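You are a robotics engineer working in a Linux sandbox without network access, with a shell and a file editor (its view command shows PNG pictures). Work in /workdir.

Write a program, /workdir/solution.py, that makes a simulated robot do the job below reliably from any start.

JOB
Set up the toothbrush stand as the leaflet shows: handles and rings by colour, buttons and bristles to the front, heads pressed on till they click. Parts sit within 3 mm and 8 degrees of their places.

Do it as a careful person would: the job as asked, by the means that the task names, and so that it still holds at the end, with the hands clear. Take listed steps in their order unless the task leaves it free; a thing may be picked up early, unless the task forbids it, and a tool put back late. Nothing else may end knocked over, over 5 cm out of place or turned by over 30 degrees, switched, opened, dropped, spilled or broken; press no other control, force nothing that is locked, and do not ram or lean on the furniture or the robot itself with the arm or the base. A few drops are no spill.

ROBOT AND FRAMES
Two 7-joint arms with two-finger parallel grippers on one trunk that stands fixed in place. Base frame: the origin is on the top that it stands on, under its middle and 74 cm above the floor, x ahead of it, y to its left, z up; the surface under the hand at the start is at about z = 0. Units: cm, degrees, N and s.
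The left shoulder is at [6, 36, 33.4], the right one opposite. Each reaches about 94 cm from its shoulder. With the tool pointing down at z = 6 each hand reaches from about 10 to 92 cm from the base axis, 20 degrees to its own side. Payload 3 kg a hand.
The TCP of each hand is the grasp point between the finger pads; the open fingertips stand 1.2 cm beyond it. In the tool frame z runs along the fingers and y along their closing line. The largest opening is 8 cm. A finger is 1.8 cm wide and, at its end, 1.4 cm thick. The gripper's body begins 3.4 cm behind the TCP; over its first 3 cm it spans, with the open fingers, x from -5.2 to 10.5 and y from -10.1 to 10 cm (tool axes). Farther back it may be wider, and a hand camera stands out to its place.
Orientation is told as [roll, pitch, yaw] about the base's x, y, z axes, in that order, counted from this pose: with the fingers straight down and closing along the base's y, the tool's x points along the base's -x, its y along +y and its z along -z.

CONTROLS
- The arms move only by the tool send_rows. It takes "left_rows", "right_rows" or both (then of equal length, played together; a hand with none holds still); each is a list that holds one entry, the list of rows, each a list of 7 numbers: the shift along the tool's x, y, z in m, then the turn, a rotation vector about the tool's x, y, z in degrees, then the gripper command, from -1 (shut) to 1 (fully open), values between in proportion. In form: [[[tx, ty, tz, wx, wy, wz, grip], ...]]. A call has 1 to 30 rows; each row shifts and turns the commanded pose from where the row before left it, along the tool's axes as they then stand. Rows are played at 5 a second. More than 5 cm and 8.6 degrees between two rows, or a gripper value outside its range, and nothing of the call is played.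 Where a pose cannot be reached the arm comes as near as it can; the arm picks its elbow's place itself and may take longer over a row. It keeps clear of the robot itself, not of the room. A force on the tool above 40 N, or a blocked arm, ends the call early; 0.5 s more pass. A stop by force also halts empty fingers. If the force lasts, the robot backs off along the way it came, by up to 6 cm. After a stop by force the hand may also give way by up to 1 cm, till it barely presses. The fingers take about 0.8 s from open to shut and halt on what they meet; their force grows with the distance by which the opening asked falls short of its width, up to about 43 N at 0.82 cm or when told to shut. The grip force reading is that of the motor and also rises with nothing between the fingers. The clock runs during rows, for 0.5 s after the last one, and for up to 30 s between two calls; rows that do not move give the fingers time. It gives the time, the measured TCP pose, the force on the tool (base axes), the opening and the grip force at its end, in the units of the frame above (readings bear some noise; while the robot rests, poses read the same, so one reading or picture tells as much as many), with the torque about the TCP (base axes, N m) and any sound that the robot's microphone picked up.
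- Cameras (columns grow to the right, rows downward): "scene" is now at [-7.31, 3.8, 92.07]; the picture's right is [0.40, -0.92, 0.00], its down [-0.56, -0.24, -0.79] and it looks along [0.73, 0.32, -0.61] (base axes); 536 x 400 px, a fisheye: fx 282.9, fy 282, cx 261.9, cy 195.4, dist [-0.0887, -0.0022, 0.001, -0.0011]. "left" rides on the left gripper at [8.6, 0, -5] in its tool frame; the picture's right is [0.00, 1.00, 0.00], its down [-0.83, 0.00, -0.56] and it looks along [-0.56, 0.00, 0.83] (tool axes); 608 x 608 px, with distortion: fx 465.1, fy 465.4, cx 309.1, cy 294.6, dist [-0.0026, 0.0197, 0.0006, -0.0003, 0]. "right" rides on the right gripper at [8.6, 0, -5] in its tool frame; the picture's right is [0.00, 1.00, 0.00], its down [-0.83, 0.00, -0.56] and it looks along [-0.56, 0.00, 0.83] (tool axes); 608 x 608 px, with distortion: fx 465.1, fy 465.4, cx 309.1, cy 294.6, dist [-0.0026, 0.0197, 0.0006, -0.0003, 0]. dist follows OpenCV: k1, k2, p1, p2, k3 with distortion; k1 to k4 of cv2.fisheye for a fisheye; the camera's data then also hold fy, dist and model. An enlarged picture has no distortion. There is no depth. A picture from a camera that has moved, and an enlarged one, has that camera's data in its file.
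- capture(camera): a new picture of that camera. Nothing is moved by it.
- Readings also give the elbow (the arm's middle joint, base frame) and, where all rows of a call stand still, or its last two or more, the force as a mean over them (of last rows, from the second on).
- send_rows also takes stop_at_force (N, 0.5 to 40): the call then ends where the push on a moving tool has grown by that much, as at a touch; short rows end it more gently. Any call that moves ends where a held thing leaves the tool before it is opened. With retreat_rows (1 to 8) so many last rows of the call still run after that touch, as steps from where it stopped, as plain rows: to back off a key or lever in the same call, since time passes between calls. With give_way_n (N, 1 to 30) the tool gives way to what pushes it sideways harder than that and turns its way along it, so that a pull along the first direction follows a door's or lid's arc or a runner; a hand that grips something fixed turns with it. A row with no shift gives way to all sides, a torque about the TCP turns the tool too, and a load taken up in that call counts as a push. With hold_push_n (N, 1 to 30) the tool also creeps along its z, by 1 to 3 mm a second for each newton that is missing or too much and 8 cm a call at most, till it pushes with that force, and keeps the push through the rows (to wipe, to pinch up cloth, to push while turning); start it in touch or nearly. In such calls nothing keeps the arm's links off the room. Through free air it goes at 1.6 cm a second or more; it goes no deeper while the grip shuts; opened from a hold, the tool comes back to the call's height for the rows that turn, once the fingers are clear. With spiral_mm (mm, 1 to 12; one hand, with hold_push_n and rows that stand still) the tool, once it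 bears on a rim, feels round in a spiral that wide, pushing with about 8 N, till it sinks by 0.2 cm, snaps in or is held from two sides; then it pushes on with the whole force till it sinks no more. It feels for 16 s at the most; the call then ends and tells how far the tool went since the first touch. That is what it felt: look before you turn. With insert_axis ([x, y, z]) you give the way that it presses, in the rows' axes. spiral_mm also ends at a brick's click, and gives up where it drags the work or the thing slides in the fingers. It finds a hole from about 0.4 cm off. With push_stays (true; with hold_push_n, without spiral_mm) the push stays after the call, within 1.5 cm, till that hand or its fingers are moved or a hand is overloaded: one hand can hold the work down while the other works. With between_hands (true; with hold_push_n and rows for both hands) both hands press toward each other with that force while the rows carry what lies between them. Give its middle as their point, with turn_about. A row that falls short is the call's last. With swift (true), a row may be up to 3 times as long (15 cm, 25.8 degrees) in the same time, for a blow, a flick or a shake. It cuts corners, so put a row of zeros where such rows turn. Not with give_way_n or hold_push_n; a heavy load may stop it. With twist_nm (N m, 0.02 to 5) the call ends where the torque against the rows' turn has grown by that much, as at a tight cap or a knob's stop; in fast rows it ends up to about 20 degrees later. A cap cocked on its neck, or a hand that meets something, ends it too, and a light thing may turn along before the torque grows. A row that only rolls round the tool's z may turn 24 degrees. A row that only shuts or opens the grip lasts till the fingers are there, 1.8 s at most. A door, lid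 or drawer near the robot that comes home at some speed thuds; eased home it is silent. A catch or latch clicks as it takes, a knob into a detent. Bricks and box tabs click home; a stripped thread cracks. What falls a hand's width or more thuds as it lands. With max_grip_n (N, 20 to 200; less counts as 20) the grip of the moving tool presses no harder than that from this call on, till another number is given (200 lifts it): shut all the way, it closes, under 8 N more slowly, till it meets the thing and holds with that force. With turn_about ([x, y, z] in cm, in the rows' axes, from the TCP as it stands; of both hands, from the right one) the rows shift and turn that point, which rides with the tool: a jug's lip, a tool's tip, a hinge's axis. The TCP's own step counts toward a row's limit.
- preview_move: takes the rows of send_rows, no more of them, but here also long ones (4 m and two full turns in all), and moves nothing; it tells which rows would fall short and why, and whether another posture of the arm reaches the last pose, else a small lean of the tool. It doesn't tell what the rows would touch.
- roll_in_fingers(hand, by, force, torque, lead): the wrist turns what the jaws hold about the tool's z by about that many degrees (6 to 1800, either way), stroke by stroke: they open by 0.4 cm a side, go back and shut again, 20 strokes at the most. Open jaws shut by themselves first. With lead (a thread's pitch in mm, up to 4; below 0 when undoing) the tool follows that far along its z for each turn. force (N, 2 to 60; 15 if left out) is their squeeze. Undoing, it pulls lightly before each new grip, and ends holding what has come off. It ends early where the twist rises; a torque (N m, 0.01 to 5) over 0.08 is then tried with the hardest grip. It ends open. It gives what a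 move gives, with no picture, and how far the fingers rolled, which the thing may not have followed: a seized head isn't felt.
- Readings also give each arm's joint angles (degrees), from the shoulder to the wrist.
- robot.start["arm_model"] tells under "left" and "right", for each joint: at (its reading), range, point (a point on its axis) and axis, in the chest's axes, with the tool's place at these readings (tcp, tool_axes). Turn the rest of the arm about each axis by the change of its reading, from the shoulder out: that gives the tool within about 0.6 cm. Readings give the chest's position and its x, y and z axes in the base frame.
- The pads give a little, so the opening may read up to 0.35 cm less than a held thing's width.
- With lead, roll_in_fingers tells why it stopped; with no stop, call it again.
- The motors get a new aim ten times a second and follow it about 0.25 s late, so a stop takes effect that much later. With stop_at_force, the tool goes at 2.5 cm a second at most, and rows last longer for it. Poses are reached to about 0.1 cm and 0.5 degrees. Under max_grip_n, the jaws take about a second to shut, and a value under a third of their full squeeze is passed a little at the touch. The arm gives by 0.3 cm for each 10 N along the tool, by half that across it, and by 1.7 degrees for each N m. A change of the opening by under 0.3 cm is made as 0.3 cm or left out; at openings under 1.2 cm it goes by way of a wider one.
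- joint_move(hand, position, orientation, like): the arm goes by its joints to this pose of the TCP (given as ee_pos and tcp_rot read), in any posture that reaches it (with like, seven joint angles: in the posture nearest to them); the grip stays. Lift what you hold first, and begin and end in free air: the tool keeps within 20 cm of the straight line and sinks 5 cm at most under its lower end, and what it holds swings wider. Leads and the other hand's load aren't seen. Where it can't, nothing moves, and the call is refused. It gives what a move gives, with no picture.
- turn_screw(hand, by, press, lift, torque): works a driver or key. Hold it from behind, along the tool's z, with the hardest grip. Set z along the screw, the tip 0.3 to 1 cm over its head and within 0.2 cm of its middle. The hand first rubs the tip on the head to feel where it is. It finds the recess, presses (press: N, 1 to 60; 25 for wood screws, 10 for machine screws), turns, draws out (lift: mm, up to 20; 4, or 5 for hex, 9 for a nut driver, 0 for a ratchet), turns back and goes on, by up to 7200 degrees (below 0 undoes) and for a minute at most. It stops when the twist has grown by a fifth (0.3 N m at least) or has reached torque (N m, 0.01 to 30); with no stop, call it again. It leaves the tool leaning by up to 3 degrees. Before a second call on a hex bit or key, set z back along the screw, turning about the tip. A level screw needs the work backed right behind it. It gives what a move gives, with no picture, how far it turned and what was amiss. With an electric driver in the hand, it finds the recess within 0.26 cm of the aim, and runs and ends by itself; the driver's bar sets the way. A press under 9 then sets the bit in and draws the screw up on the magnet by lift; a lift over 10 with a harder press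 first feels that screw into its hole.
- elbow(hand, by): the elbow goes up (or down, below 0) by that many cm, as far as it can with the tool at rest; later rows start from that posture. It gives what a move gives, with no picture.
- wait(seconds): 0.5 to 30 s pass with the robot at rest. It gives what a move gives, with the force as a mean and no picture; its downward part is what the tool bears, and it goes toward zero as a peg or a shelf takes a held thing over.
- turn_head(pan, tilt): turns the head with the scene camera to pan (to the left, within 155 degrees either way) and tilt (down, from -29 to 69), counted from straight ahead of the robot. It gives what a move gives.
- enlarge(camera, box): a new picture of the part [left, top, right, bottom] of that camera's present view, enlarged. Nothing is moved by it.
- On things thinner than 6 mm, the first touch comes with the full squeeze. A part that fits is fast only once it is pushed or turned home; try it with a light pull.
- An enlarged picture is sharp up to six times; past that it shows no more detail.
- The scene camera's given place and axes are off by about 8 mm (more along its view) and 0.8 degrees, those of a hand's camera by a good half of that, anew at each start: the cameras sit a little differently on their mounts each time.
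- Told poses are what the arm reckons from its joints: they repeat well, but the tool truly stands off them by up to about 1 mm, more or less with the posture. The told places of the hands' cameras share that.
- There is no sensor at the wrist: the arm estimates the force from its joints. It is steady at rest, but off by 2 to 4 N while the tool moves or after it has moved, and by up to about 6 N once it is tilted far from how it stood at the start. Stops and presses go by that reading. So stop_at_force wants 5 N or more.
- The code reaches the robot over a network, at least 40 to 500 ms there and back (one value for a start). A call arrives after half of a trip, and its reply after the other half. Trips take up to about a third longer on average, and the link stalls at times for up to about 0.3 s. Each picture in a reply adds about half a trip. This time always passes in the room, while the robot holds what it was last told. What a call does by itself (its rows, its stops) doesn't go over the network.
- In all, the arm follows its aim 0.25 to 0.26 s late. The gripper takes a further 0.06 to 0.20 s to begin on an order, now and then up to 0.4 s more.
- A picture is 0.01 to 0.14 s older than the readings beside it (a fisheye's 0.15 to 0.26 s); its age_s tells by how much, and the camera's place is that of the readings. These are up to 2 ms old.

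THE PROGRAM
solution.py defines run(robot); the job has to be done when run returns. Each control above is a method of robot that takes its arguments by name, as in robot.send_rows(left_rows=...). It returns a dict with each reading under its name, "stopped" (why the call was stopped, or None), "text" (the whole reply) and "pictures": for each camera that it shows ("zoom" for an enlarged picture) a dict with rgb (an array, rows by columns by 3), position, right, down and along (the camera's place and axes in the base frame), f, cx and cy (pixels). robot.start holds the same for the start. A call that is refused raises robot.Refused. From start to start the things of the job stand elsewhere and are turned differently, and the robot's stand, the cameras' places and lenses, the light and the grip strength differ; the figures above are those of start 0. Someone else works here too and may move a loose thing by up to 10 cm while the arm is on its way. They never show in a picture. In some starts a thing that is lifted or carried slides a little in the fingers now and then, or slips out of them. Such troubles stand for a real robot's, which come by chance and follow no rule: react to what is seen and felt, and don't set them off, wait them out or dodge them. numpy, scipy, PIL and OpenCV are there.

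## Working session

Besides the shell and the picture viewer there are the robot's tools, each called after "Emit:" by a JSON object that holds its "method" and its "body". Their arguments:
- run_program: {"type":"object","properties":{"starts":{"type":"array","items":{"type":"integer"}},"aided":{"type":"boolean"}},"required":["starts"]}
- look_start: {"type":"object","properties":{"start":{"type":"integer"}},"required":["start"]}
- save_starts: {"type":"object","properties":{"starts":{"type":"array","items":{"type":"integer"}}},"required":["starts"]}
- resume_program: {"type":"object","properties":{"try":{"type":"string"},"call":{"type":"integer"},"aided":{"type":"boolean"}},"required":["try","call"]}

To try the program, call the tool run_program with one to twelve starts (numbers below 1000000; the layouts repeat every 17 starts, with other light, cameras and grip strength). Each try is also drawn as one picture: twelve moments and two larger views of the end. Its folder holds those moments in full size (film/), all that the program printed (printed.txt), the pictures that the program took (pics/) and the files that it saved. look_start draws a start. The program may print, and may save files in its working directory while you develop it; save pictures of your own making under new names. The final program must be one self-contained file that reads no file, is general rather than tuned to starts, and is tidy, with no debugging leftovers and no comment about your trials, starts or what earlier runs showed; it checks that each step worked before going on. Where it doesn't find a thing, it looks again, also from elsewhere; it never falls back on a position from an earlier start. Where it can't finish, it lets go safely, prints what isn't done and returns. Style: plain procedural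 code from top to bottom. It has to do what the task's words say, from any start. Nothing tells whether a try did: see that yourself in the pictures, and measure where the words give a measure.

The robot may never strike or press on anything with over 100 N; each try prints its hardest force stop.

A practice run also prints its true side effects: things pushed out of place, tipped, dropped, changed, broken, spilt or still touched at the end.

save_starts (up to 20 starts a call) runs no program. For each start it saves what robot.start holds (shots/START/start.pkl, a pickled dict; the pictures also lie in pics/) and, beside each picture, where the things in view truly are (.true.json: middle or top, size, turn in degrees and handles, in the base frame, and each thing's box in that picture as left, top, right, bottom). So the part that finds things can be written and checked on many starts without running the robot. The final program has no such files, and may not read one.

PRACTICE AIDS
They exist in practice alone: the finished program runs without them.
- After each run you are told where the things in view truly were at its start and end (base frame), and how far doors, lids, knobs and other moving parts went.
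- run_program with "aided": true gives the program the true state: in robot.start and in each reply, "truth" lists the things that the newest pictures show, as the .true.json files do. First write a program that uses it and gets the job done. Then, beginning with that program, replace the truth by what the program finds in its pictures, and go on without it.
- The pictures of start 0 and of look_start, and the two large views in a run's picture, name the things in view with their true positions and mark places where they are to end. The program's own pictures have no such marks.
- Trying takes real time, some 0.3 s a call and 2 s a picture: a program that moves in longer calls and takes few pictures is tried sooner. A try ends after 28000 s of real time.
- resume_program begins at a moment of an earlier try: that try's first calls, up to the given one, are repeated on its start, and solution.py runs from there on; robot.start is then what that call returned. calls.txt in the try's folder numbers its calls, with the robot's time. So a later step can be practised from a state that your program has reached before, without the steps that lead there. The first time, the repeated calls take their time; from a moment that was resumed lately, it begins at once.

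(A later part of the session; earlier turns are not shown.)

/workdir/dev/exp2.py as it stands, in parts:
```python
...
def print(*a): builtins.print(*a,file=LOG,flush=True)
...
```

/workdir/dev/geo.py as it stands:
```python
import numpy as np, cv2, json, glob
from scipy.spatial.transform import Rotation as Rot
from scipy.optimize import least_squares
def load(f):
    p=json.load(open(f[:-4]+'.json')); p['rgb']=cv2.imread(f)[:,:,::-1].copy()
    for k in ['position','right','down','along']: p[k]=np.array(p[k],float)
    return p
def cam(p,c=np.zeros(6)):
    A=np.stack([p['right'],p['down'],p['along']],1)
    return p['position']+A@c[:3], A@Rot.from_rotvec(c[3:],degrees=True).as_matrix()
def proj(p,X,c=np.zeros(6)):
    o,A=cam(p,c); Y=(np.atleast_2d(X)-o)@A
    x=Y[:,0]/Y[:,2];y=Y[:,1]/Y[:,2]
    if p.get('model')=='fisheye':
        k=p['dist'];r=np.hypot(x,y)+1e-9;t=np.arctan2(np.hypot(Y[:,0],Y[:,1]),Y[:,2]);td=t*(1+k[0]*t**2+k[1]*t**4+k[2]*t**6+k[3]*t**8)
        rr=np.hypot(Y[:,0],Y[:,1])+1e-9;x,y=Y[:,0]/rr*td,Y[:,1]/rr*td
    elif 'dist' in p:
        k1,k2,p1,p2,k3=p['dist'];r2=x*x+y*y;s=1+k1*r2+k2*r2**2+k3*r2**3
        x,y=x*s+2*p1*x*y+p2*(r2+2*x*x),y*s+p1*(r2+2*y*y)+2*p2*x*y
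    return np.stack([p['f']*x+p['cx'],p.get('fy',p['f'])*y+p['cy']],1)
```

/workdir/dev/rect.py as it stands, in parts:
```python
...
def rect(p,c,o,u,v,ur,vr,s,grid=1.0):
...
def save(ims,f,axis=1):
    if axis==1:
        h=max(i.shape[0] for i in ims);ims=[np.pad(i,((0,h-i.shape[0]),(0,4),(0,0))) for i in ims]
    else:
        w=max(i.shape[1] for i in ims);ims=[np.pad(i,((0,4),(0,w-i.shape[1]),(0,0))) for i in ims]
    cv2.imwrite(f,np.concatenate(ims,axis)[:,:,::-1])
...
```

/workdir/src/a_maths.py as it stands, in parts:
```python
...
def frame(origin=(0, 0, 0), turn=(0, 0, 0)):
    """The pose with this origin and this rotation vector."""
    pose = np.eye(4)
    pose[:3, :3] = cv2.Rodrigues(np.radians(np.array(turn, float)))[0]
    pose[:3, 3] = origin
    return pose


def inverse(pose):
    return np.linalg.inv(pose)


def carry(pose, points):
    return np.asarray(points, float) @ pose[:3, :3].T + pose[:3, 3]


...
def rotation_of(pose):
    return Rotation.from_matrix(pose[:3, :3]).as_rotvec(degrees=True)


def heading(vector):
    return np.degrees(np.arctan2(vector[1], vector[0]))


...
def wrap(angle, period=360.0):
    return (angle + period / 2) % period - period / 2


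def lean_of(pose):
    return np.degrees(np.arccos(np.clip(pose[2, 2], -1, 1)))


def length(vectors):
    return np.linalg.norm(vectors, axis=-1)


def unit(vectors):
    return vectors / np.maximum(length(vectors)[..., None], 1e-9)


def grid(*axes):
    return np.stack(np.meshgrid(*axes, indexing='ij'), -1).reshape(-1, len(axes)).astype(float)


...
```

View /workdir/view/b.png

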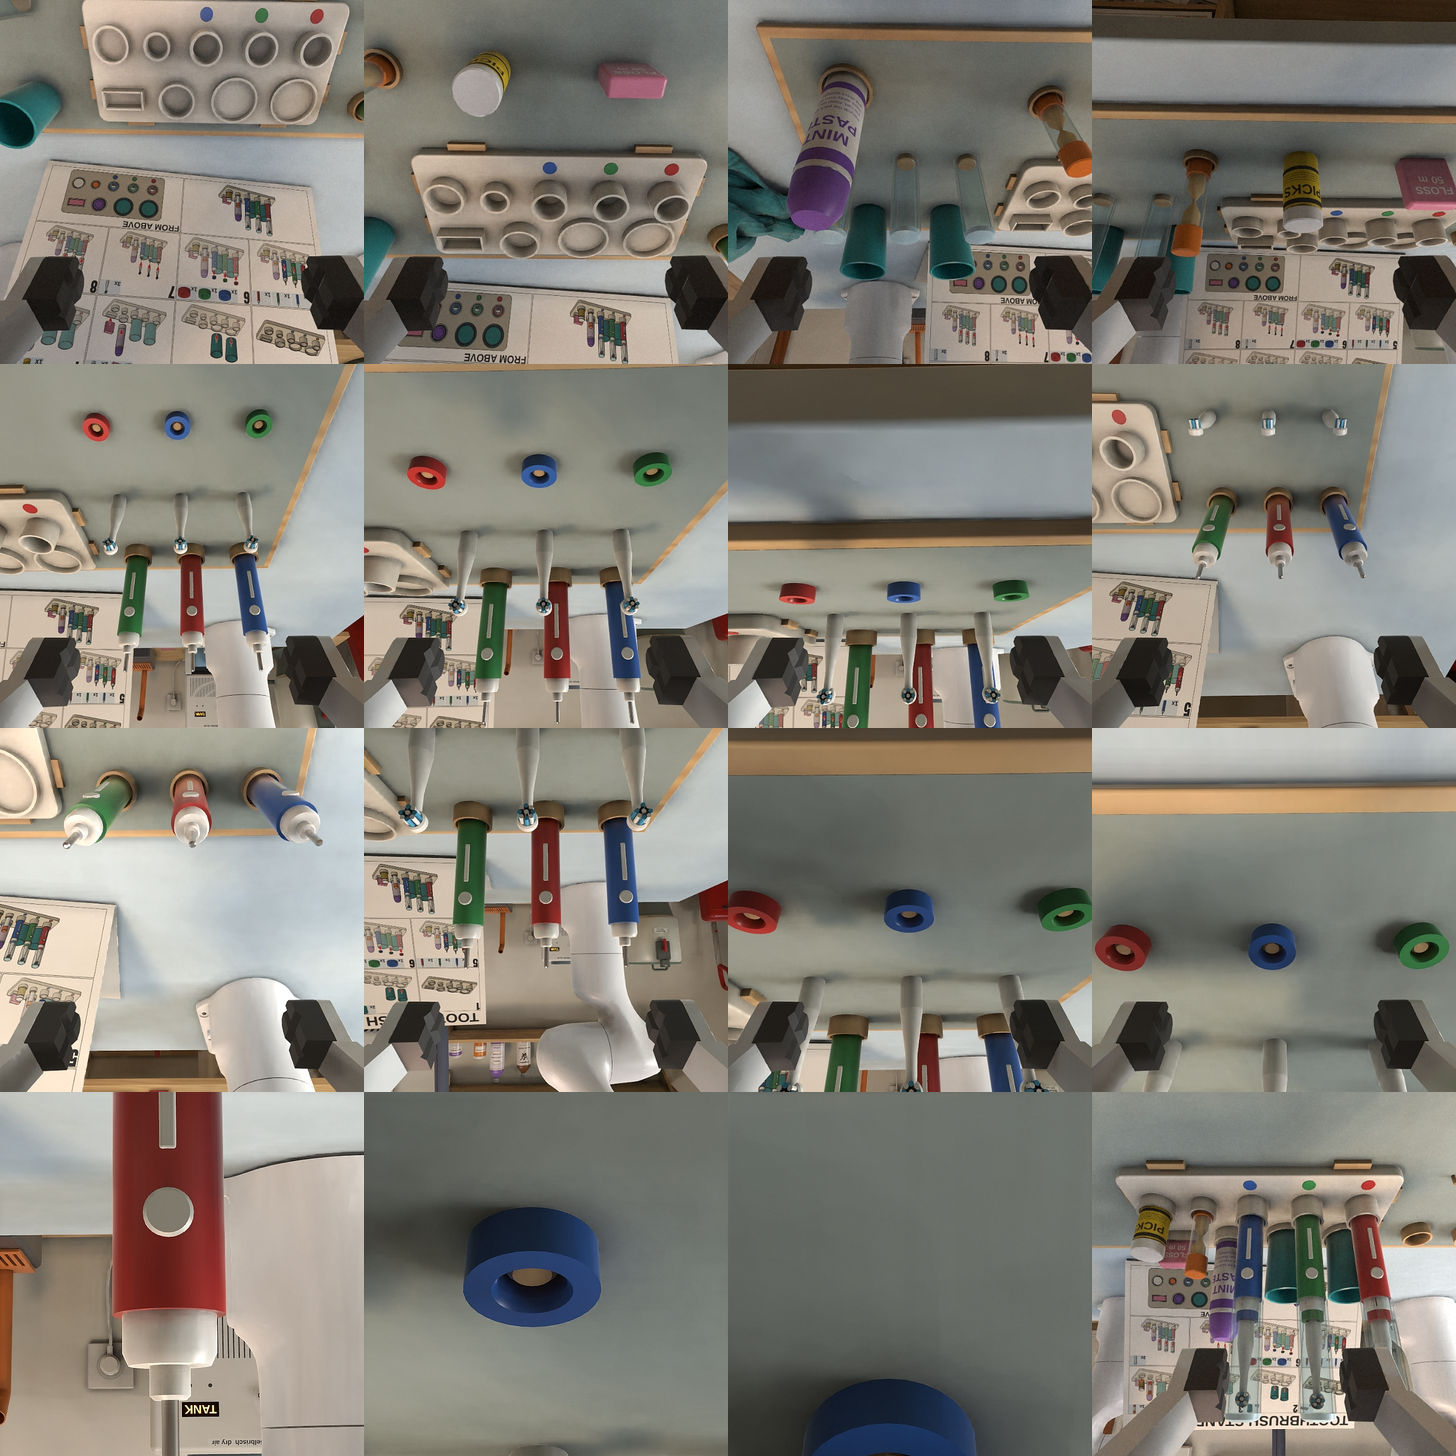

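```bash
cd /workdir; cat > /tmp/m.py <<'EOF'
import sys;sys.path.insert(0,'dev')
from rect import *
CL=np.array([-0.29,0.324,0.023,-0.176,0.133,0.159]);CR=np.array([0.187,-0.457,-0.811,0.298,0.044,0.333])
def side(f,xy,r,H,s,off=0):
    p=load(f);c=CL if 'left' in f else CR;z=.95 if 'left' in f else .8
    e=cam(p,c)[0];d=np.array([e[0]-xy[0],e[1]-xy[1],0]);d/=np.linalg.norm(d);u=np.array([-d[1],d[0],0])
    im=rect(p,c,np.array([*xy,z])+off*d,u,[0,0,1],(-r,r),(-1,H+1),s,.5)
    return np.clip(im.astype(float)*1.4,0,255).astype(np.uint8)
A='runs/005_start0/pics/';B='runs/008_start0/pics/'
save([side(A+'027_left.png',[61.55,35],2.5,13.6,60),side(A+'027_left.png',[61.55,35],1,13.6,60,1.8),side(A+'029_left.png',[60.55,17],1.5,8.6,90),side(A+'029_left.png',[60.55,8],2,6.4,100),side(A+'029_left.png',[60.55,8],.5,6.4,100,1.6),side(A+'027_left.png',[52.55,29.8],2,10,80),side(A+'027_left.png',[41.55,35],3.3,8.5,70)],'view/a.png')
EOF
python /tmp/m.py
```

```text
(no output)
```

View /workdir/view/a.png

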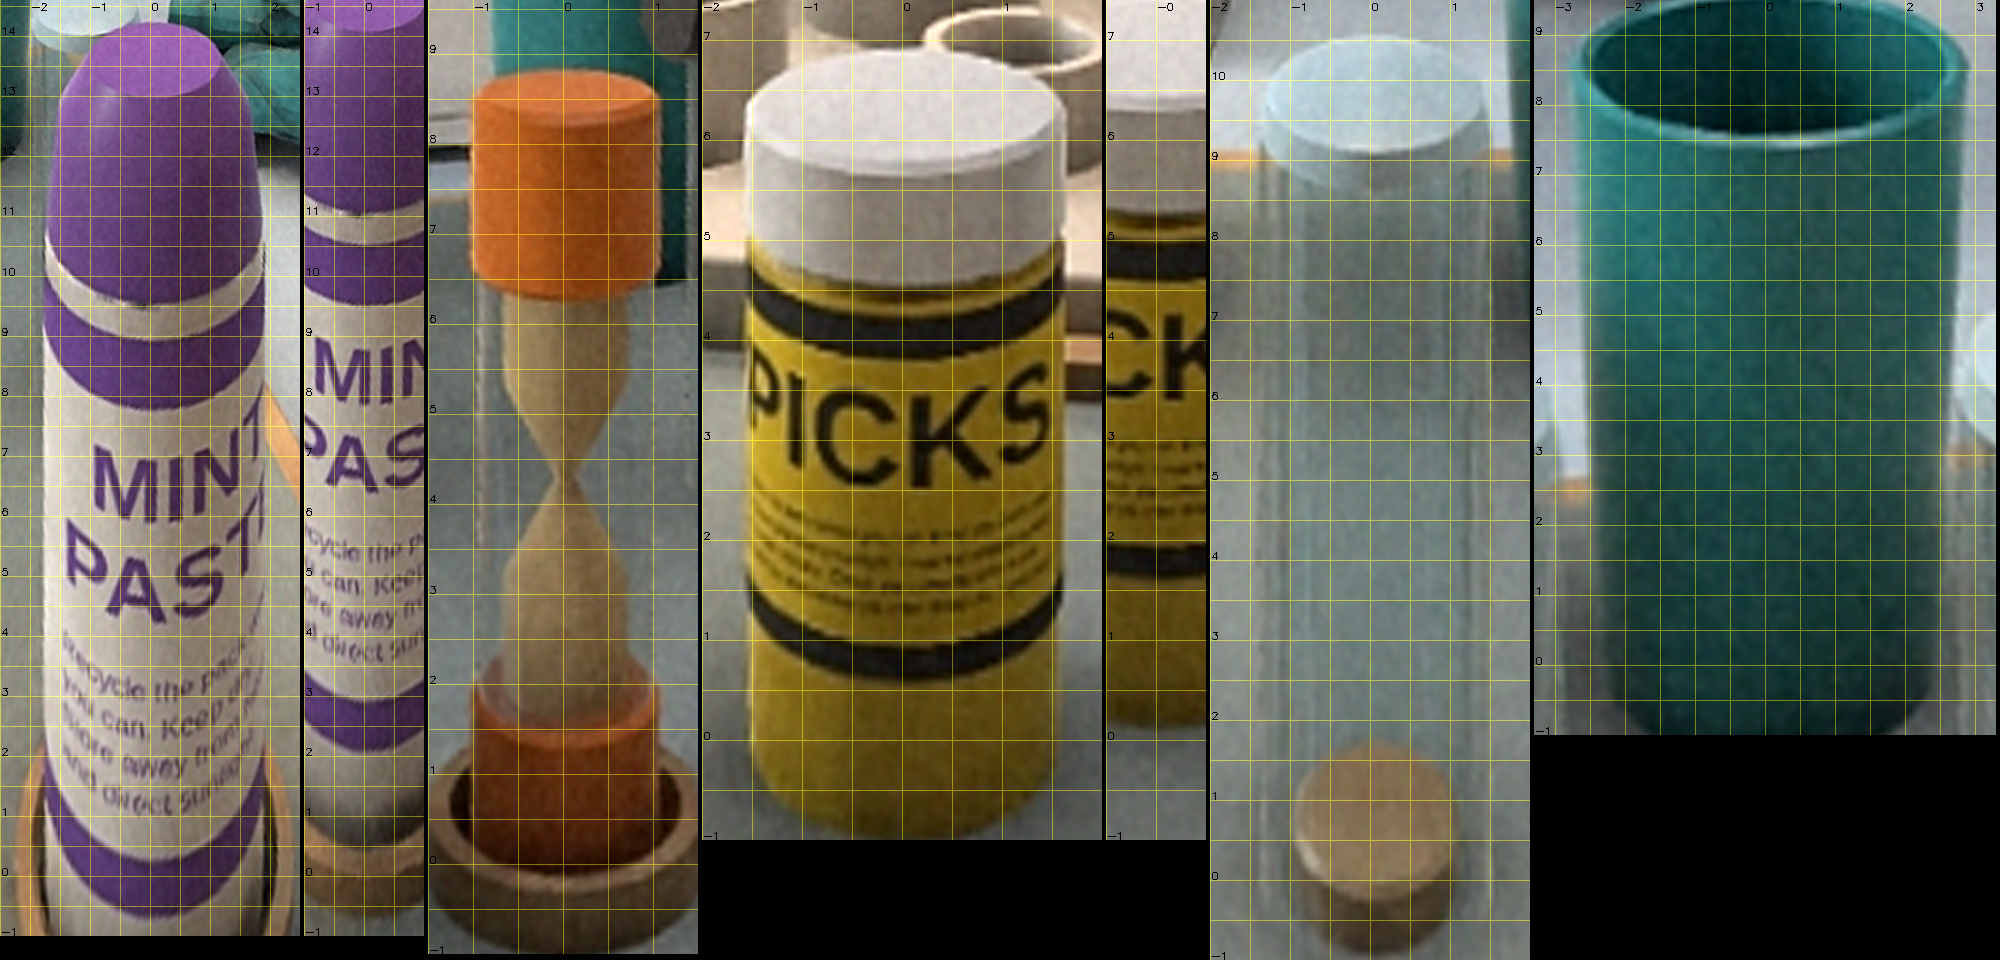

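```bash
cd /workdir; cat > src/b_shapes.py <<'EOF'
# ------------------------------------------------------------------ the kit

def circle(z, radius, centre=(0, 0)):
    """Points and tangents round a level circle."""
    angles = np.linspace(0, 2 * np.pi, int(np.clip(22 * radius, 14, 44)), endpoint=False)
    cos, sin = np.cos(angles), np.sin(angles)
    return np.c_[centre[0] + radius * cos, centre[1] + radius * sin, z + 0 * cos, -sin, cos, 0 * cos]


def line(start, end):
    """Points and tangents along a straight edge."""
    start, end = np.array(start, float), np.array(end, float)
    count = max(2, int(length(end - start) / 0.3))
    points = start + (np.arange(count)[:, None] + 0.5) / count * (end - start)
    return np.c_[points, np.tile(unit(end - start), (count, 1))]


def rectangle(z, half, centre=(0, 0)):
    corners = [(centre[0] + a * half[0], centre[1] + b * half[1], z)
               for a, b in ((1, 1), (-1, 1), (-1, -1), (1, -1))]
    return np.vstack([line(corners[i - 1], corners[i]) for i in range(4)])


def turned(outline, circles=(), bands=(), faces=(), solid=None, pose=None):
    """A turned body: its outline of (z, radius), its round edges, its coloured bands and end faces."""
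    outline = np.array(outline, float)
    sides = np.vstack([line((z0, r0, 0), (z1, r1, 0))
                       for (z0, r0), (z1, r1) in zip(outline, outline[1:]) if z1 - z0 > 0.25])
    angles = np.linspace(0, 2 * np.pi, 12, endpoint=False)
    outward = np.c_[np.cos(angles), np.sin(angles), 0 * angles]
    patches = []
    for low, high, colour in bands:
        for z in line((0, 0, low), (0, 0, high))[::3, 2]:
            patches.append((colour, np.c_[outward * np.interp(z, *outline.T) + z * UP, outward]))
    for z, radius, colour in faces:
        patches.append((colour, np.c_[outward * radius + z * UP, np.tile(UP if z else -UP, (12, 1))]))
    return dict(pose=np.eye(4) if pose is None else pose, patches=patches,
                solid=outline if solid is None else np.array(solid, float),
                sides=np.c_[sides[:, :2], sides[:, 4] / sides[:, 3]],
                edges=np.vstack([np.zeros((0, 6))] + [circle(*c) for c in circles]))


def shape(height, radius, bodies=(), edges=(), patches=(), box=None):
    """The model of a thing. Fixed edges are points and tangents, patches points and normals."""
    edges, patches = [np.zeros((0, 6))] + list(edges), list(patches)
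    for body in bodies:
        def placed(rows):
            return np.c_[carry(body['pose'], rows[:, :3]), rows[:, 3:] @ body['pose'][:3, :3].T]
        edges.append(placed(body['edges']))
        patches += [(colour, placed(rows)) for colour, rows in body['patches']]
    return dict(height=height, radius=radius, bodies=list(bodies), box=box, edges=np.vstack(edges),
                patches=np.vstack([np.zeros((0, 6))] + [rows for _, rows in patches]),
                colours=np.array([colour for colour, rows in patches for _ in rows]))


def facing_front(z):
    return frame((0, 0, z), (0, 90, 0))


def handle_shape(colour):
    body = turned([(0, 1.35), (11.2, 1.35), (11.21, 1.12), (12.4, 1.12), (12.41, 0.475), (13.2, 0.475),
                   (13.21, 0.2), (15, 0.2)],
                  circles=[(0.05, 1.33), (11.2, 1.35), (12.35, 1.08), (13.2, 0.45)],
                  bands=[(1.7, 11, colour)])
    return shape(15, 1.35, [body], edges=[circle_on_front(8.9, 1.5, 0.58)]
                 + [line((1.42, y, 3.7), (1.42, y, 7.3)) for y in (-0.22, 0.22)])


def circle_on_front(z, x, radius):
    rows, pose = circle(x, radius), facing_front(z)
    return np.c_[carry(pose, rows[:, :3]), rows[:, 3:] @ pose[:3, :3].T]


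def ring_shape(colour):
    return shape(0.8, 1.0, [turned([(0, 1.0), (0.8, 1.0)], circles=[(0, 1.0), (0.8, 1.0), (0.8, 0.6)],
                                   bands=[(0.25, 0.85, colour)], faces=[(0.8, 0.8, colour), (0, 0.8, colour)])])


def floss_shape():
    sides = [np.c_[grid([0.8 * s], (-1.4, 0, 1.4), (0.7, 1.4, 3.9)), np.tile((s, 0, 0), (9, 1))] for s in (-1, 1)]
    sides += [np.c_[grid([0], [2.1 * s], (0.8, 2.3, 3.8)), np.tile((0, s, 0), (3, 1))] for s in (-1, 1)]
    sides += [np.c_[grid([0], (-1.4, -0.5, 0.5, 1.4), [2.3 + 2.3 * s]), np.tile((0, 0, s), (4, 1))] for s in (-1, 1)]
    return shape(4.6, 2.2, patches=[('pink', rows) for rows in sides], box=np.array([0.8, 2.1, 2.3]))


COLOURS = ('red', 'green', 'blue')

# Middle on the plate, height of the rim, inner and outer radius (for the floss: half sizes).
SOCKETS = {
    'first cup': ((-3.6, -10.5), 0.8, 2.63, 2.90),
    'second cup': ((-3.6, -3.0), 0.8, 2.63, 2.90),
    'floss': ((-3.6, 10.8), 1.4, (0.97, 2.26), (1.19, 2.49)),
    'pump': ((-3.6, 4.2), 1.6, 1.96, 2.23),
    'pot': ((2.6, 11.5), 1.4, 1.71, 1.98),
    'timer': ((2.6, 6.4), 1.6, 1.21, 1.48),
    'red': ((2.6, -11.0), 2.4, 1.505, 1.77),
    'green': ((2.6, -5.0), 2.4, 1.505, 1.77),
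    'blue': ((2.6, 1.0), 2.4, 1.505, 1.77),
}
PLATE_HALF = np.array([7.0, 14.5])
PLATE_HEIGHT = 1.4
TRAY_MIDDLE = np.array([5.5, 0.0])
TRAY_HALF = np.array([15.0, 39.0])
TRAY_HEIGHT = 0.9


def rim_edges(name):
    centre, z, *sizes = SOCKETS[name]
    return np.vstack([(rectangle if name == 'floss' else circle)(z, size, centre) for size in sizes])


SHAPES = {
    'stand': shape(2.4, 15.0, edges=[rim_edges(name) for name in SOCKETS]),
    'cup': shape(8.5, 2.85, [turned(
        [(0, 2.45), (8.5, 2.85)], circles=[(0.05, 2.42), (8.45, 2.84), (8.5, 2.62)],
        bands=[(1, 8.4, 'teal')], faces=[(8.5, 2.0, 'teal'), (0, 1.6, 'teal')])]),
    'floss': floss_shape(),
    'pump': shape(13.6, 1.8, [turned(
        [(0, 1.8), (11.05, 1.78), (12.8, 1.52), (13.6, 1.1)],
        circles=[(0.05, 1.78), (2.1, 1.8), (2.95, 1.8), (9.5, 1.8), (10.5, 1.8), (11.05, 1.78), (13.6, 1.1)],
        bands=[(2.2, 2.9, 'purple'), (9.7, 10.4, 'purple'), (11.2, 13.4, 'purple')], faces=[(13.6, 0.6, 'purple')])]),
    'pot': shape(6.4, 1.6, [turned(
        [(0, 1.56), (5.2, 1.56), (5.21, 1.6), (6.4, 1.6)],
        circles=[(0.05, 1.54), (1.6, 1.56), (1.95, 1.56), (4.6, 1.56), (4.95, 1.56), (5.2, 1.6), (6.35, 1.58)],
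        bands=[(0.4, 1.4, 'yellow'), (2.0, 3.2, 'yellow')], faces=[(0, 1.0, 'yellow')])]),
    'timer': shape(8.6, 1.05, [
        turned([(0, 1.05), (1.9, 1.05)], circles=[(0.05, 1.03), (1.88, 1.03)],
               bands=[(1.0, 1.9, 'orange')], faces=[(0, 0.6, 'orange')]),
        turned([(1.9, 0.7), (3.2, 0.68), (4.3, 0.1), (5.4, 0.68), (6.7, 0.7)]),
        turned([(6.7, 1.05), (8.6, 1.05)], circles=[(6.72, 1.04), (8.57, 1.03)],
               bands=[(6.9, 8.5, 'orange')], faces=[(8.6, 0.6, 'orange')])]),
    'head': shape(6.9, 0.7, [
        turned([(0, 0.7), (1.9, 0.7), (4.8, 0.33), (5.7, 0.33)], circles=[(0.02, 0.69)]),
        turned([(-0.3, 0.62), (0.25, 0.62), (0.26, 0.53), (0.9, 0.53)], circles=[(-0.3, 0.6), (0.9, 0.53)],
               pose=facing_front(6.25))]),
    'cover': shape(10.0, 1.45, [turned(
        [(0, 1.45), (10, 1.45)], circles=[(0, 1.45), (9.5, 1.3), (9.95, 1.35)], solid=[(9.5, 1.3), (10, 1.35)])]),
    **{colour + ' handle': handle_shape(colour) for colour in COLOURS},
    **{colour + ' ring': ring_shape(colour) for colour in COLOURS},
}

# Hue, its tolerance, and the least saturation.
HUES = {
    'red': (2, 14, 0.42), 'orange': (24, 10, 0.62), 'yellow': (48, 12, 0.55), 'green': (122, 28, 0.35),
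    'teal': (176, 18, 0.35), 'blue': (218, 16, 0.38), 'purple': (278, 30, 0.28), 'pink': (342, 20, 0.25),
}


EOF
cat > src/c_vision.py <<'EOF'
# ------------------------------------------------------------------ pictures

def make_view(picture, mount=None, tool=None, opening=8.0):
    """A picture without distortion, with its edge directions; the fingers are masked out."""
    lens = np.array([[picture['f'], 0, picture['cx']], [0, picture.get('fy', picture['f']), picture['cy']], [0, 0, 1]])
    rgb = np.asarray(picture['rgb'], np.float32)
    size = rgb.shape[1::-1]
    if 'dist' in picture:
        maps = cv2.initUndistortRectifyMap(lens, np.array(picture['dist'], float), None, lens, size, cv2.CV_32FC1)
        rgb = np.clip(cv2.remap(rgb, *maps, cv2.INTER_CUBIC, borderMode=cv2.BORDER_REPLICATE), 0, 255)
    told = np.eye(4)
    told[:3] = np.array([picture[key] for key in ('right', 'down', 'along', 'position')], float).T
    tone = np.log(cv2.GaussianBlur(rgb, (0, 0), 0.8) + 25)
    view = dict(lens=lens, told=told, camera=told if mount is None else told @ mount, tone=tone, tints={},
                hsv=cv2.cvtColor(cv2.GaussianBlur(rgb, (0, 0), 1.2) / 255, cv2.COLOR_RGB2HSV))
    clear = np.zeros(rgb.shape[:2], np.float32)
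    clear[5:-5, 5:-5] = 1
    if tool is not None:
        for side in (-1, 1):
            corners = [(x, side * (opening / 2 + y), z) for x in (-1.0, 1.0)
                       for y, z in ((-0.08, 1.35), (1.6, 1.35), (-0.08, -0.7), (3.2, -1.8), (1.0, -3.4), (3.2, -3.4))]
            cv2.fillConvexPoly(clear, cv2.convexHull(project(view, carry(tool, corners)).astype(np.int32)), 0)
    dx, dy = (cv2.Sobel(tone, cv2.CV_32F, *order, scale=1 / 8) for order in ((1, 0), (0, 1)))
    xx, yy, xy = (cv2.GaussianBlur(product.sum(2), (0, 0), 0.8) for product in (dx * dx, dy * dy, dx * dy))
    view['noise'] = float(np.sqrt(np.percentile(xx + yy, 35)))
    scale = clear / (xx + yy + (3 * view['noise']) ** 2 + 0.004 ** 2)
    view['flow'] = np.dstack([(xx - yy) * scale, 2 * xy * scale, clear])
    return view


def project(view, points):
    local = (points - view['camera'][:3, 3]) @ view['camera'][:3, :3]
    return pixels(view, local)


def pixels(view, local):
    lens = view['lens']
    return local[..., :2] / np.maximum(local[..., 2:], 0.5) * lens.diagonal()[:2] + lens[:2, 2]


def sample(image, places):
    """The picture's values at a 2-D array of pixel places; zero outside of it."""
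    if not places.size:
        return np.zeros(places.shape[:2] + image.shape[2:], np.float32)
    return cv2.remap(image, np.clip(places, -9, 3000).astype(np.float32), None, cv2.INTER_LINEAR)


def tint(view, colour):
    """How well each pixel has this colour, from 0 to 1."""
    if colour not in view['tints']:
        hue, tolerance, saturation = HUES[colour]
        hsv = view['hsv']
        view['tints'][colour] = (np.clip((tolerance - abs(wrap(hsv[..., 0] - hue))) / 6 + 0.5, 0, 1)
                                 * np.clip((hsv[..., 1] - saturation) / 0.12 + 0.5, 0, 1) * view['flow'][..., 2])
    return view['tints'][colour]


# ------------------------------------------------------------------ what a model looks like

def hidden(model, pose, points, eye):
    """Which of the points the model hides from the eye."""
    result = np.zeros(len(points), bool)
    if model['box'] is not None:
        into = inverse(pose @ frame(UP * model['box'][2]))
        start, ray = carry(into, points), carry(into, eye) - carry(into, points) + 1e-9
        ends = np.stack([(side * (model['box'] - 0.15) - start) / ray for side in (-1, 1)])
        result |= np.maximum(ends.min(0).max(1), 0) < ends.max(0).min(1)
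    for body in model['bodies']:
        into = inverse(pose @ body['pose'])
        start, ray = carry(into, points), carry(into, eye) - carry(into, points) + 1e-9
        heights, radii = body['solid'].T
        square = (ray[:, :2] ** 2).sum(1)
        nearest = -(start[:, :2] * ray[:, :2]).sum(1) / square
        half = np.sqrt(np.maximum(nearest ** 2 - ((start[:, :2] ** 2).sum(1) - radii.max() ** 2) / square, 0))
        ends = (np.array([[heights[0] + 0.03], [heights[-1] - 0.06]]) - start[:, 2]) / ray[:, 2]
        first = np.maximum(np.maximum(nearest - half, ends.min(0)), 0)
        last = np.minimum(np.minimum(nearest + half, ends.max(0)), 1)
        steps = first[:, None] + (last - first)[:, None] * np.linspace(0.04, 0.96, 10)
        along = start[:, None] + steps[..., None] * ray[:, None]
        inside = length(along[..., :2]) < np.interp(along[..., 2], heights, radii) - 0.05
        result |= (last > first) & inside.any(1)
    return result


def outline(model, eye):
    """Points and tangents of the model's outline, in its own frame, as seen from the eye."""
    rows = [model['edges']]
    for body in model['bodies']:
        x, y, z = carry(inverse(body['pose']), eye)
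        height, radius, slope = body['sides'].T
        cosine = (radius + slope * (z - height)) / max(np.hypot(x, y), 1e-6)
        height, radius, slope, cosine = (values[abs(cosine) < 0.95] for values in (height, radius, slope, cosine))
        for side in (-1, 1):
            angle = np.arctan2(y, x) + side * np.arccos(cosine)
            outward = np.c_[np.cos(angle), np.sin(angle), 0 * angle]
            rows.append(np.c_[carry(body['pose'], outward * radius[:, None] + UP * height[:, None]),
                              (outward * slope[:, None] + UP) @ body['pose'][:3, :3].T])
    if model['box'] is not None:
        rounding = 0.2
        core, middle = model['box'] - rounding, UP * model['box'][2]
        for along in np.eye(3):
            first, second = np.roll(along, 1), np.roll(along, 2)
            for a, b in ((1, 1), (-1, 1), (-1, -1), (1, -1)):
                corner = middle + core * (a * first + b * second)
                normal = unit(np.cross(along, eye - corner))
                normal *= np.sign(normal @ (a * first + b * second))
                if min(a * normal @ first, b * normal @ second) >= 0:
                    rows.append(line(*(corner + rounding * normal + end * core * along for end in (-1, 1))))
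    return np.vstack(rows)


def in_sight(model, pose, points, eye, others):
    seen = ~hidden(model, pose, points, eye)
    for other, other_pose in others:
        seen &= ~hidden(other, other_pose, points, eye)
    return seen


def visible_edges(view, model, pose, others=()):
    """The model's edge points that the view shows, and the edges' normals in the picture."""
    eye = view['camera'][:3, 3]
    rows = outline(model, carry(inverse(pose), eye))
    points, tangents = carry(pose, rows[:, :3]), rows[:, 3:] @ pose[:3, :3].T
    seen = in_sight(model, pose, points, eye, others)
    points, tangents = points[seen], tangents[seen]
    along = unit(project(view, points + 0.01 * tangents) - project(view, points))
    return points, np.c_[-along[:, 1], along[:, 0]]


def visible_patches(view, model, pose, others=()):
    eye = view['camera'][:3, 3]
    points, normals = carry(pose, model['patches'][:, :3]), model['patches'][:, 3:] @ pose[:3, :3].T
    seen = ((unit(eye - points) * normals).sum(1) > 0.25) & in_sight(model, pose, points, eye, others)
    return points[seen], model['colours'][seen]


# ------------------------------------------------------------------ finding models in pictures

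def changes_of(deltas, pivot):
    """Rigid motions from rows of a shift and a rotation vector, both in the pivot's frame."""
    motions = np.tile(np.eye(4), (len(deltas), 1, 1))
    motions[:, :3, :3] = Rotation.from_rotvec(deltas[:, 3:], degrees=True).as_matrix()
    motions[:, :3, 3] = deltas[:, :3]
    return pivot @ motions @ inverse(pivot)


def evidence(views, model, pose, changes, others=(), stride=1):
    """For each change of the pose: agreement of the edges, agreement of the colours, edge points in sight."""
    edge, edges, colour, colours = np.zeros((4, len(changes)))
    for view in views:
        into = (inverse(view['camera']) @ changes).astype(np.float32)

        def places(points):
            return pixels(view, points.astype(np.float32) @ into[:, :3, :3].transpose(0, 2, 1) + into[:, None, :3, 3])

        points, normals = (rows[::stride] for rows in visible_edges(view, model, pose, others))
        flow = sample(view['flow'], places(points))
        edge += flow[..., 0] @ (normals[:, 0] ** 2 - normals[:, 1] ** 2) + flow[..., 1] @ (2 * normals.prod(1))
        edges += flow[..., 2].sum(1)
        points, names = (rows[::stride] for rows in visible_patches(view, model, pose, others))
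        for name in set(names):
            where = places(points[names == name])
            colour += sample(tint(view, name), where).sum(1)
            colours += sample(view['flow'], where)[..., 2].sum(1)
    return edge / (edges + 12 / stride), (colour + 0.5) / (colours + 0.5), edges * stride


def rate(views, model, pose, changes=np.eye(4)[None], others=(), stride=1):
    edge, colour, _ = evidence(views, model, pose, changes, others, stride)
    return edge * np.clip(colour / 0.7, 0.1, 1)


def climb(views, model, pose, spread, pivot=None, others=(), rounds=5):
    """Improves a pose by ever smaller random changes within the spread (shift and turn)."""
    random = np.random.default_rng(0)
    for scale in 0.6 ** np.arange(rounds):
        deltas = random.uniform(-1, 1, (400, 6)) * spread * scale
        deltas[0] = 0
        changes = changes_of(deltas, frame(pose[:3, 3]) if pivot is None else pivot)
        pose = changes[np.argmax(rate(views, model, pose, changes, others, stride=2))] @ pose
    return pose


def nearest_edges(view, places, normals, reach):
    """Distances along the normals to the picture's edges, and where there is one."""
    steps = np.arange(-reach - 1, reach + 1.01, 0.5)
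    across = places[:, None] + steps[:, None] * normals[:, None]
    profile = sum(sample(view['tone'], across + k * normals[:, None, ::-1] * (1, -1)) for k in (-1.5, 0, 1.5)) / 3
    slope, steps = length(profile[:, 2:] - profile[:, :-2]), steps[1:-1]
    peaks = (slope[:, 1:-1] >= slope[:, :-2]) & (slope[:, 1:-1] > slope[:, 2:])
    merit = peaks * np.sqrt(slope[:, 1:-1]) * np.exp(-0.7 * (steps[1:-1] / reach) ** 2)
    best, rows = merit.argmax(1) + 1, np.arange(len(places))
    before, peak, after = (slope[rows, best + k] for k in (-1, 0, 1))
    found = (merit.max(1) > 0) & (peak > 1.5 * view['noise'])
    found &= sample(view['flow'], across[:, [0, -1]])[..., 2].min(1) > 0.99
    return steps[best] + 0.25 * (before - after) / np.minimum(before - 2 * peak + after, -1e-6), found


def fit(views, model, pose, expected, sigma, pivot=None, others=()):
    """Fits the model's edges to the pictures. The pose is expected within sigma (shift and turn)."""
    pivot = frame(expected[:3, 3]) if pivot is None else pivot
    offset = inverse(pivot) @ pose @ inverse(expected) @ pivot
    delta = np.r_[offset[:3, 3], rotation_of(offset)]
    for reach in (4, 3, 2, 1.5):
        changes = changes_of(delta + np.r_[np.zeros((1, 6)), np.eye(6) * 0.01], pivot)
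        pose = changes[0] @ expected
        slopes, gaps = [np.zeros((0, 6))], [np.zeros(0)]
        for view in views:
            points, normals = visible_edges(view, model, pose, others)
            if len(points):
                places = np.array([project(view, carry(change @ inverse(changes[0]), points)) for change in changes])
                distance, found = nearest_edges(view, places[0], normals, reach)
                slopes.append((((places[1:] - places[0]) * normals).sum(2).T / 0.01)[found])
                gaps.append(distance[found])
        slopes, gaps, step = np.vstack(slopes), np.concatenate(gaps), np.zeros(6)
        for _ in range(6):
            weighted = slopes.T * 0.5 / (1 + ((gaps - slopes @ step) / (0.35 * reach)) ** 2)
            step = np.linalg.solve(weighted @ slopes + np.diag(1 / np.square(sigma)),
                                   weighted @ gaps - delta / np.square(sigma))
        delta = delta + step
    return changes_of(delta[None], pivot)[0] @ expected


EOF
cat > dev/off.py <<'EOF'
# offline helpers around src/*
import glob,json,sys,os,pickle,time
exec(''.join(open(f).read() for f in sorted(glob.glob('/workdir/src/*.py'))))
def loadp(f):
    p=json.load(open(f[:-4]+'.json'));p['rgb']=cv2.imread(f)[:,:,::-1].copy();return p
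CAMINTOOL=np.eye(4);CAMINTOOL[:3,:3]=np.array([[0,1,0],[-.829,0,-.559],[-.559,0,.829]]).T
def tool_of(p,hand):
    told=np.eye(4);told[:3]=np.array([p[k] for k in ('right','down','along','position')]).T
    C=CAMINTOOL.copy();C[:3,3]=[8.62,.01,-5.10] if hand=='left' else [8.61,.02,-4.96]
    return told@inverse(C)
def loadv(f,mount=None,opening=8):
    p=loadp(f);hand='left' if 'left' in f else 'right' if 'right' in f else None
    v=make_view(p,mount,tool_of(p,hand) if hand else None,opening);v['file']=f;v['tool']=tool_of(p,hand) if hand else None;return v
def draw(v,items,s=2,crop=True,gain=1.3,size=None):
    im=np.clip((np.exp(v['tone'])-25)*gain,0,255);im=(im*(.6+.4*v['flow'][...,2:])).astype(np.uint8)
    P=[]
    for it in items:
        X,n=visible_edges(v,it[0],it[1],it[2] if len(it)>2 else ());P.append(project(v,X))
    A=np.vstack(P) if P else np.zeros((0,2));x0=y0=0
    if crop and len(A):
        x0,y0=np.clip(A.min(0)-15,0,590).astype(int);x1,y1=np.clip(A.max(0)+15,18,607).astype(int);im=im[y0:max(y1,y0+8),x0:max(x1,x0+8)]
    if size: s=size/max(im.shape[:2])
    im=cv2.resize(im,None,fx=s,fy=s,interpolation=cv2.INTER_CUBIC)
    for q in (A-(x0,y0)+.5)*s-.5:
        if abs(q).max()<5000: cv2.circle(im,tuple(int(round(a*8)) for a in q),8,(255,255,0),-1,cv2.LINE_AA,3)
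    return im[::-1,::-1].copy()
def sheet(ims,f,width=1900):
    rows=[[]]
    for i in ims:
        if sum(j.shape[1]+3 for j in rows[-1])+i.shape[1]>width and rows[-1]: rows.append([])
        rows[-1].append(i)
    R=[]
    for r in rows:
        h=max(i.shape[0] for i in r);a=np.concatenate([np.pad(i,((0,h-i.shape[0]+3),(0,3),(0,0))) for i in r],1);R.append(a)
    w=max(a.shape[1] for a in R)
    cv2.imwrite(f,np.concatenate([np.pad(a,((0,0),(0,w-a.shape[1]),(0,0))) for a in R])[:,:,::-1])
def pr(p): return '%s yaw %.1f lean %.1f'%(np.round(p[:3,3],2).tolist(),heading(p[:3,0]),lean_of(p))
M0={'left':frame([-0.29,0.324,0.023],[-0.176,0.133,0.159]),'right':frame([0.187,-0.457,-0.811],[0.298,0.044,0.333])}
EOF
cat > /tmp/t.py <<'EOF'
exec(open('dev/off.py').read())
B='runs/008_start0/pics/'
L=[('cup',12,'left',(41.6,24),7.6),('floss',54,'left',(60.6,-3),6.2),('pump',75,'left',(61.6,35),5.6),('pot',96,'left',(60.6,8),5.2),('timer',116,'left',(60.6,17),4.1),('green handle',138,'right',(41.6,-18.5),4.7),('red ring',196,'right',(60.1,-18),4),('head',251,'right',(51.6,-18),3.4),('cover',309,'left',(52.6,23),4.9)]
ims=[]
for k,n,h,xy,w in L:
    v=loadv(B+'%03d_%s.png'%(n,h),M0[h],w);p0=frame([*xy,.95 if h=='left' else .8]);m=SHAPES[k]
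    t=time.time();p=climb([v],m,p0,[.3,.3,0,0,0,0]);t1=time.time();p=fit([v],m,p,p0,[1,1,.1,.5,.5,5]);print(k,pr(p),np.round(evidence([v],m,p,np.eye(4)[None]),2).ravel(),'%.3f %.2f %.2f'%(v['noise'],t1-t,time.time()-t1))
    ims.append(draw(v,[(m,p)],size=640))
sheet(ims,'view/a.png')
EOF
python /tmp/t.py
```

```text
cup [41.55, 24.06, 1.01] yaw -0.0 lean 0.1 [  0.63   0.9  134.66] 0.014 0.02 0.01
floss [60.51, -2.96, 0.92] yaw -0.0 lean 0.5 [ 0.71  0.87 58.  ] 0.013 0.01 0.01
pump [61.67, 35.03, 1.08] yaw -0.0 lean 0.4 [  0.81   0.92 200.28] 0.013 0.02 0.01
pot [60.59, 8.04, 0.96] yaw 0.0 lean 0.7 [  0.75   1.   180.  ] 0.013 0.01 0.01
timer [60.58, 17.06, 0.93] yaw -0.0 lean 0.1 [  0.56   1.   120.  ] 0.013 0.02 0.01
green handle [41.5, -18.44, 0.86] yaw 0.0 lean 0.1 [  0.73   0.51 184.  ] 0.007 0.02 0.01
red ring [60.21, -17.97, 0.85] yaw -0.0 lean 0.1 [ 0.68  1.   53.  ] 0.005 0.01 0.00
head [51.68, -17.96, 0.8] yaw -0.0 lean 0.1 [ 0.62  1.   45.19] 0.004 0.01 0.01
cover [52.54, 23.04, 0.92] yaw -0.0 lean 0.1 [  0.48   1.   141.  ] 0.013 0.01 0.00
```

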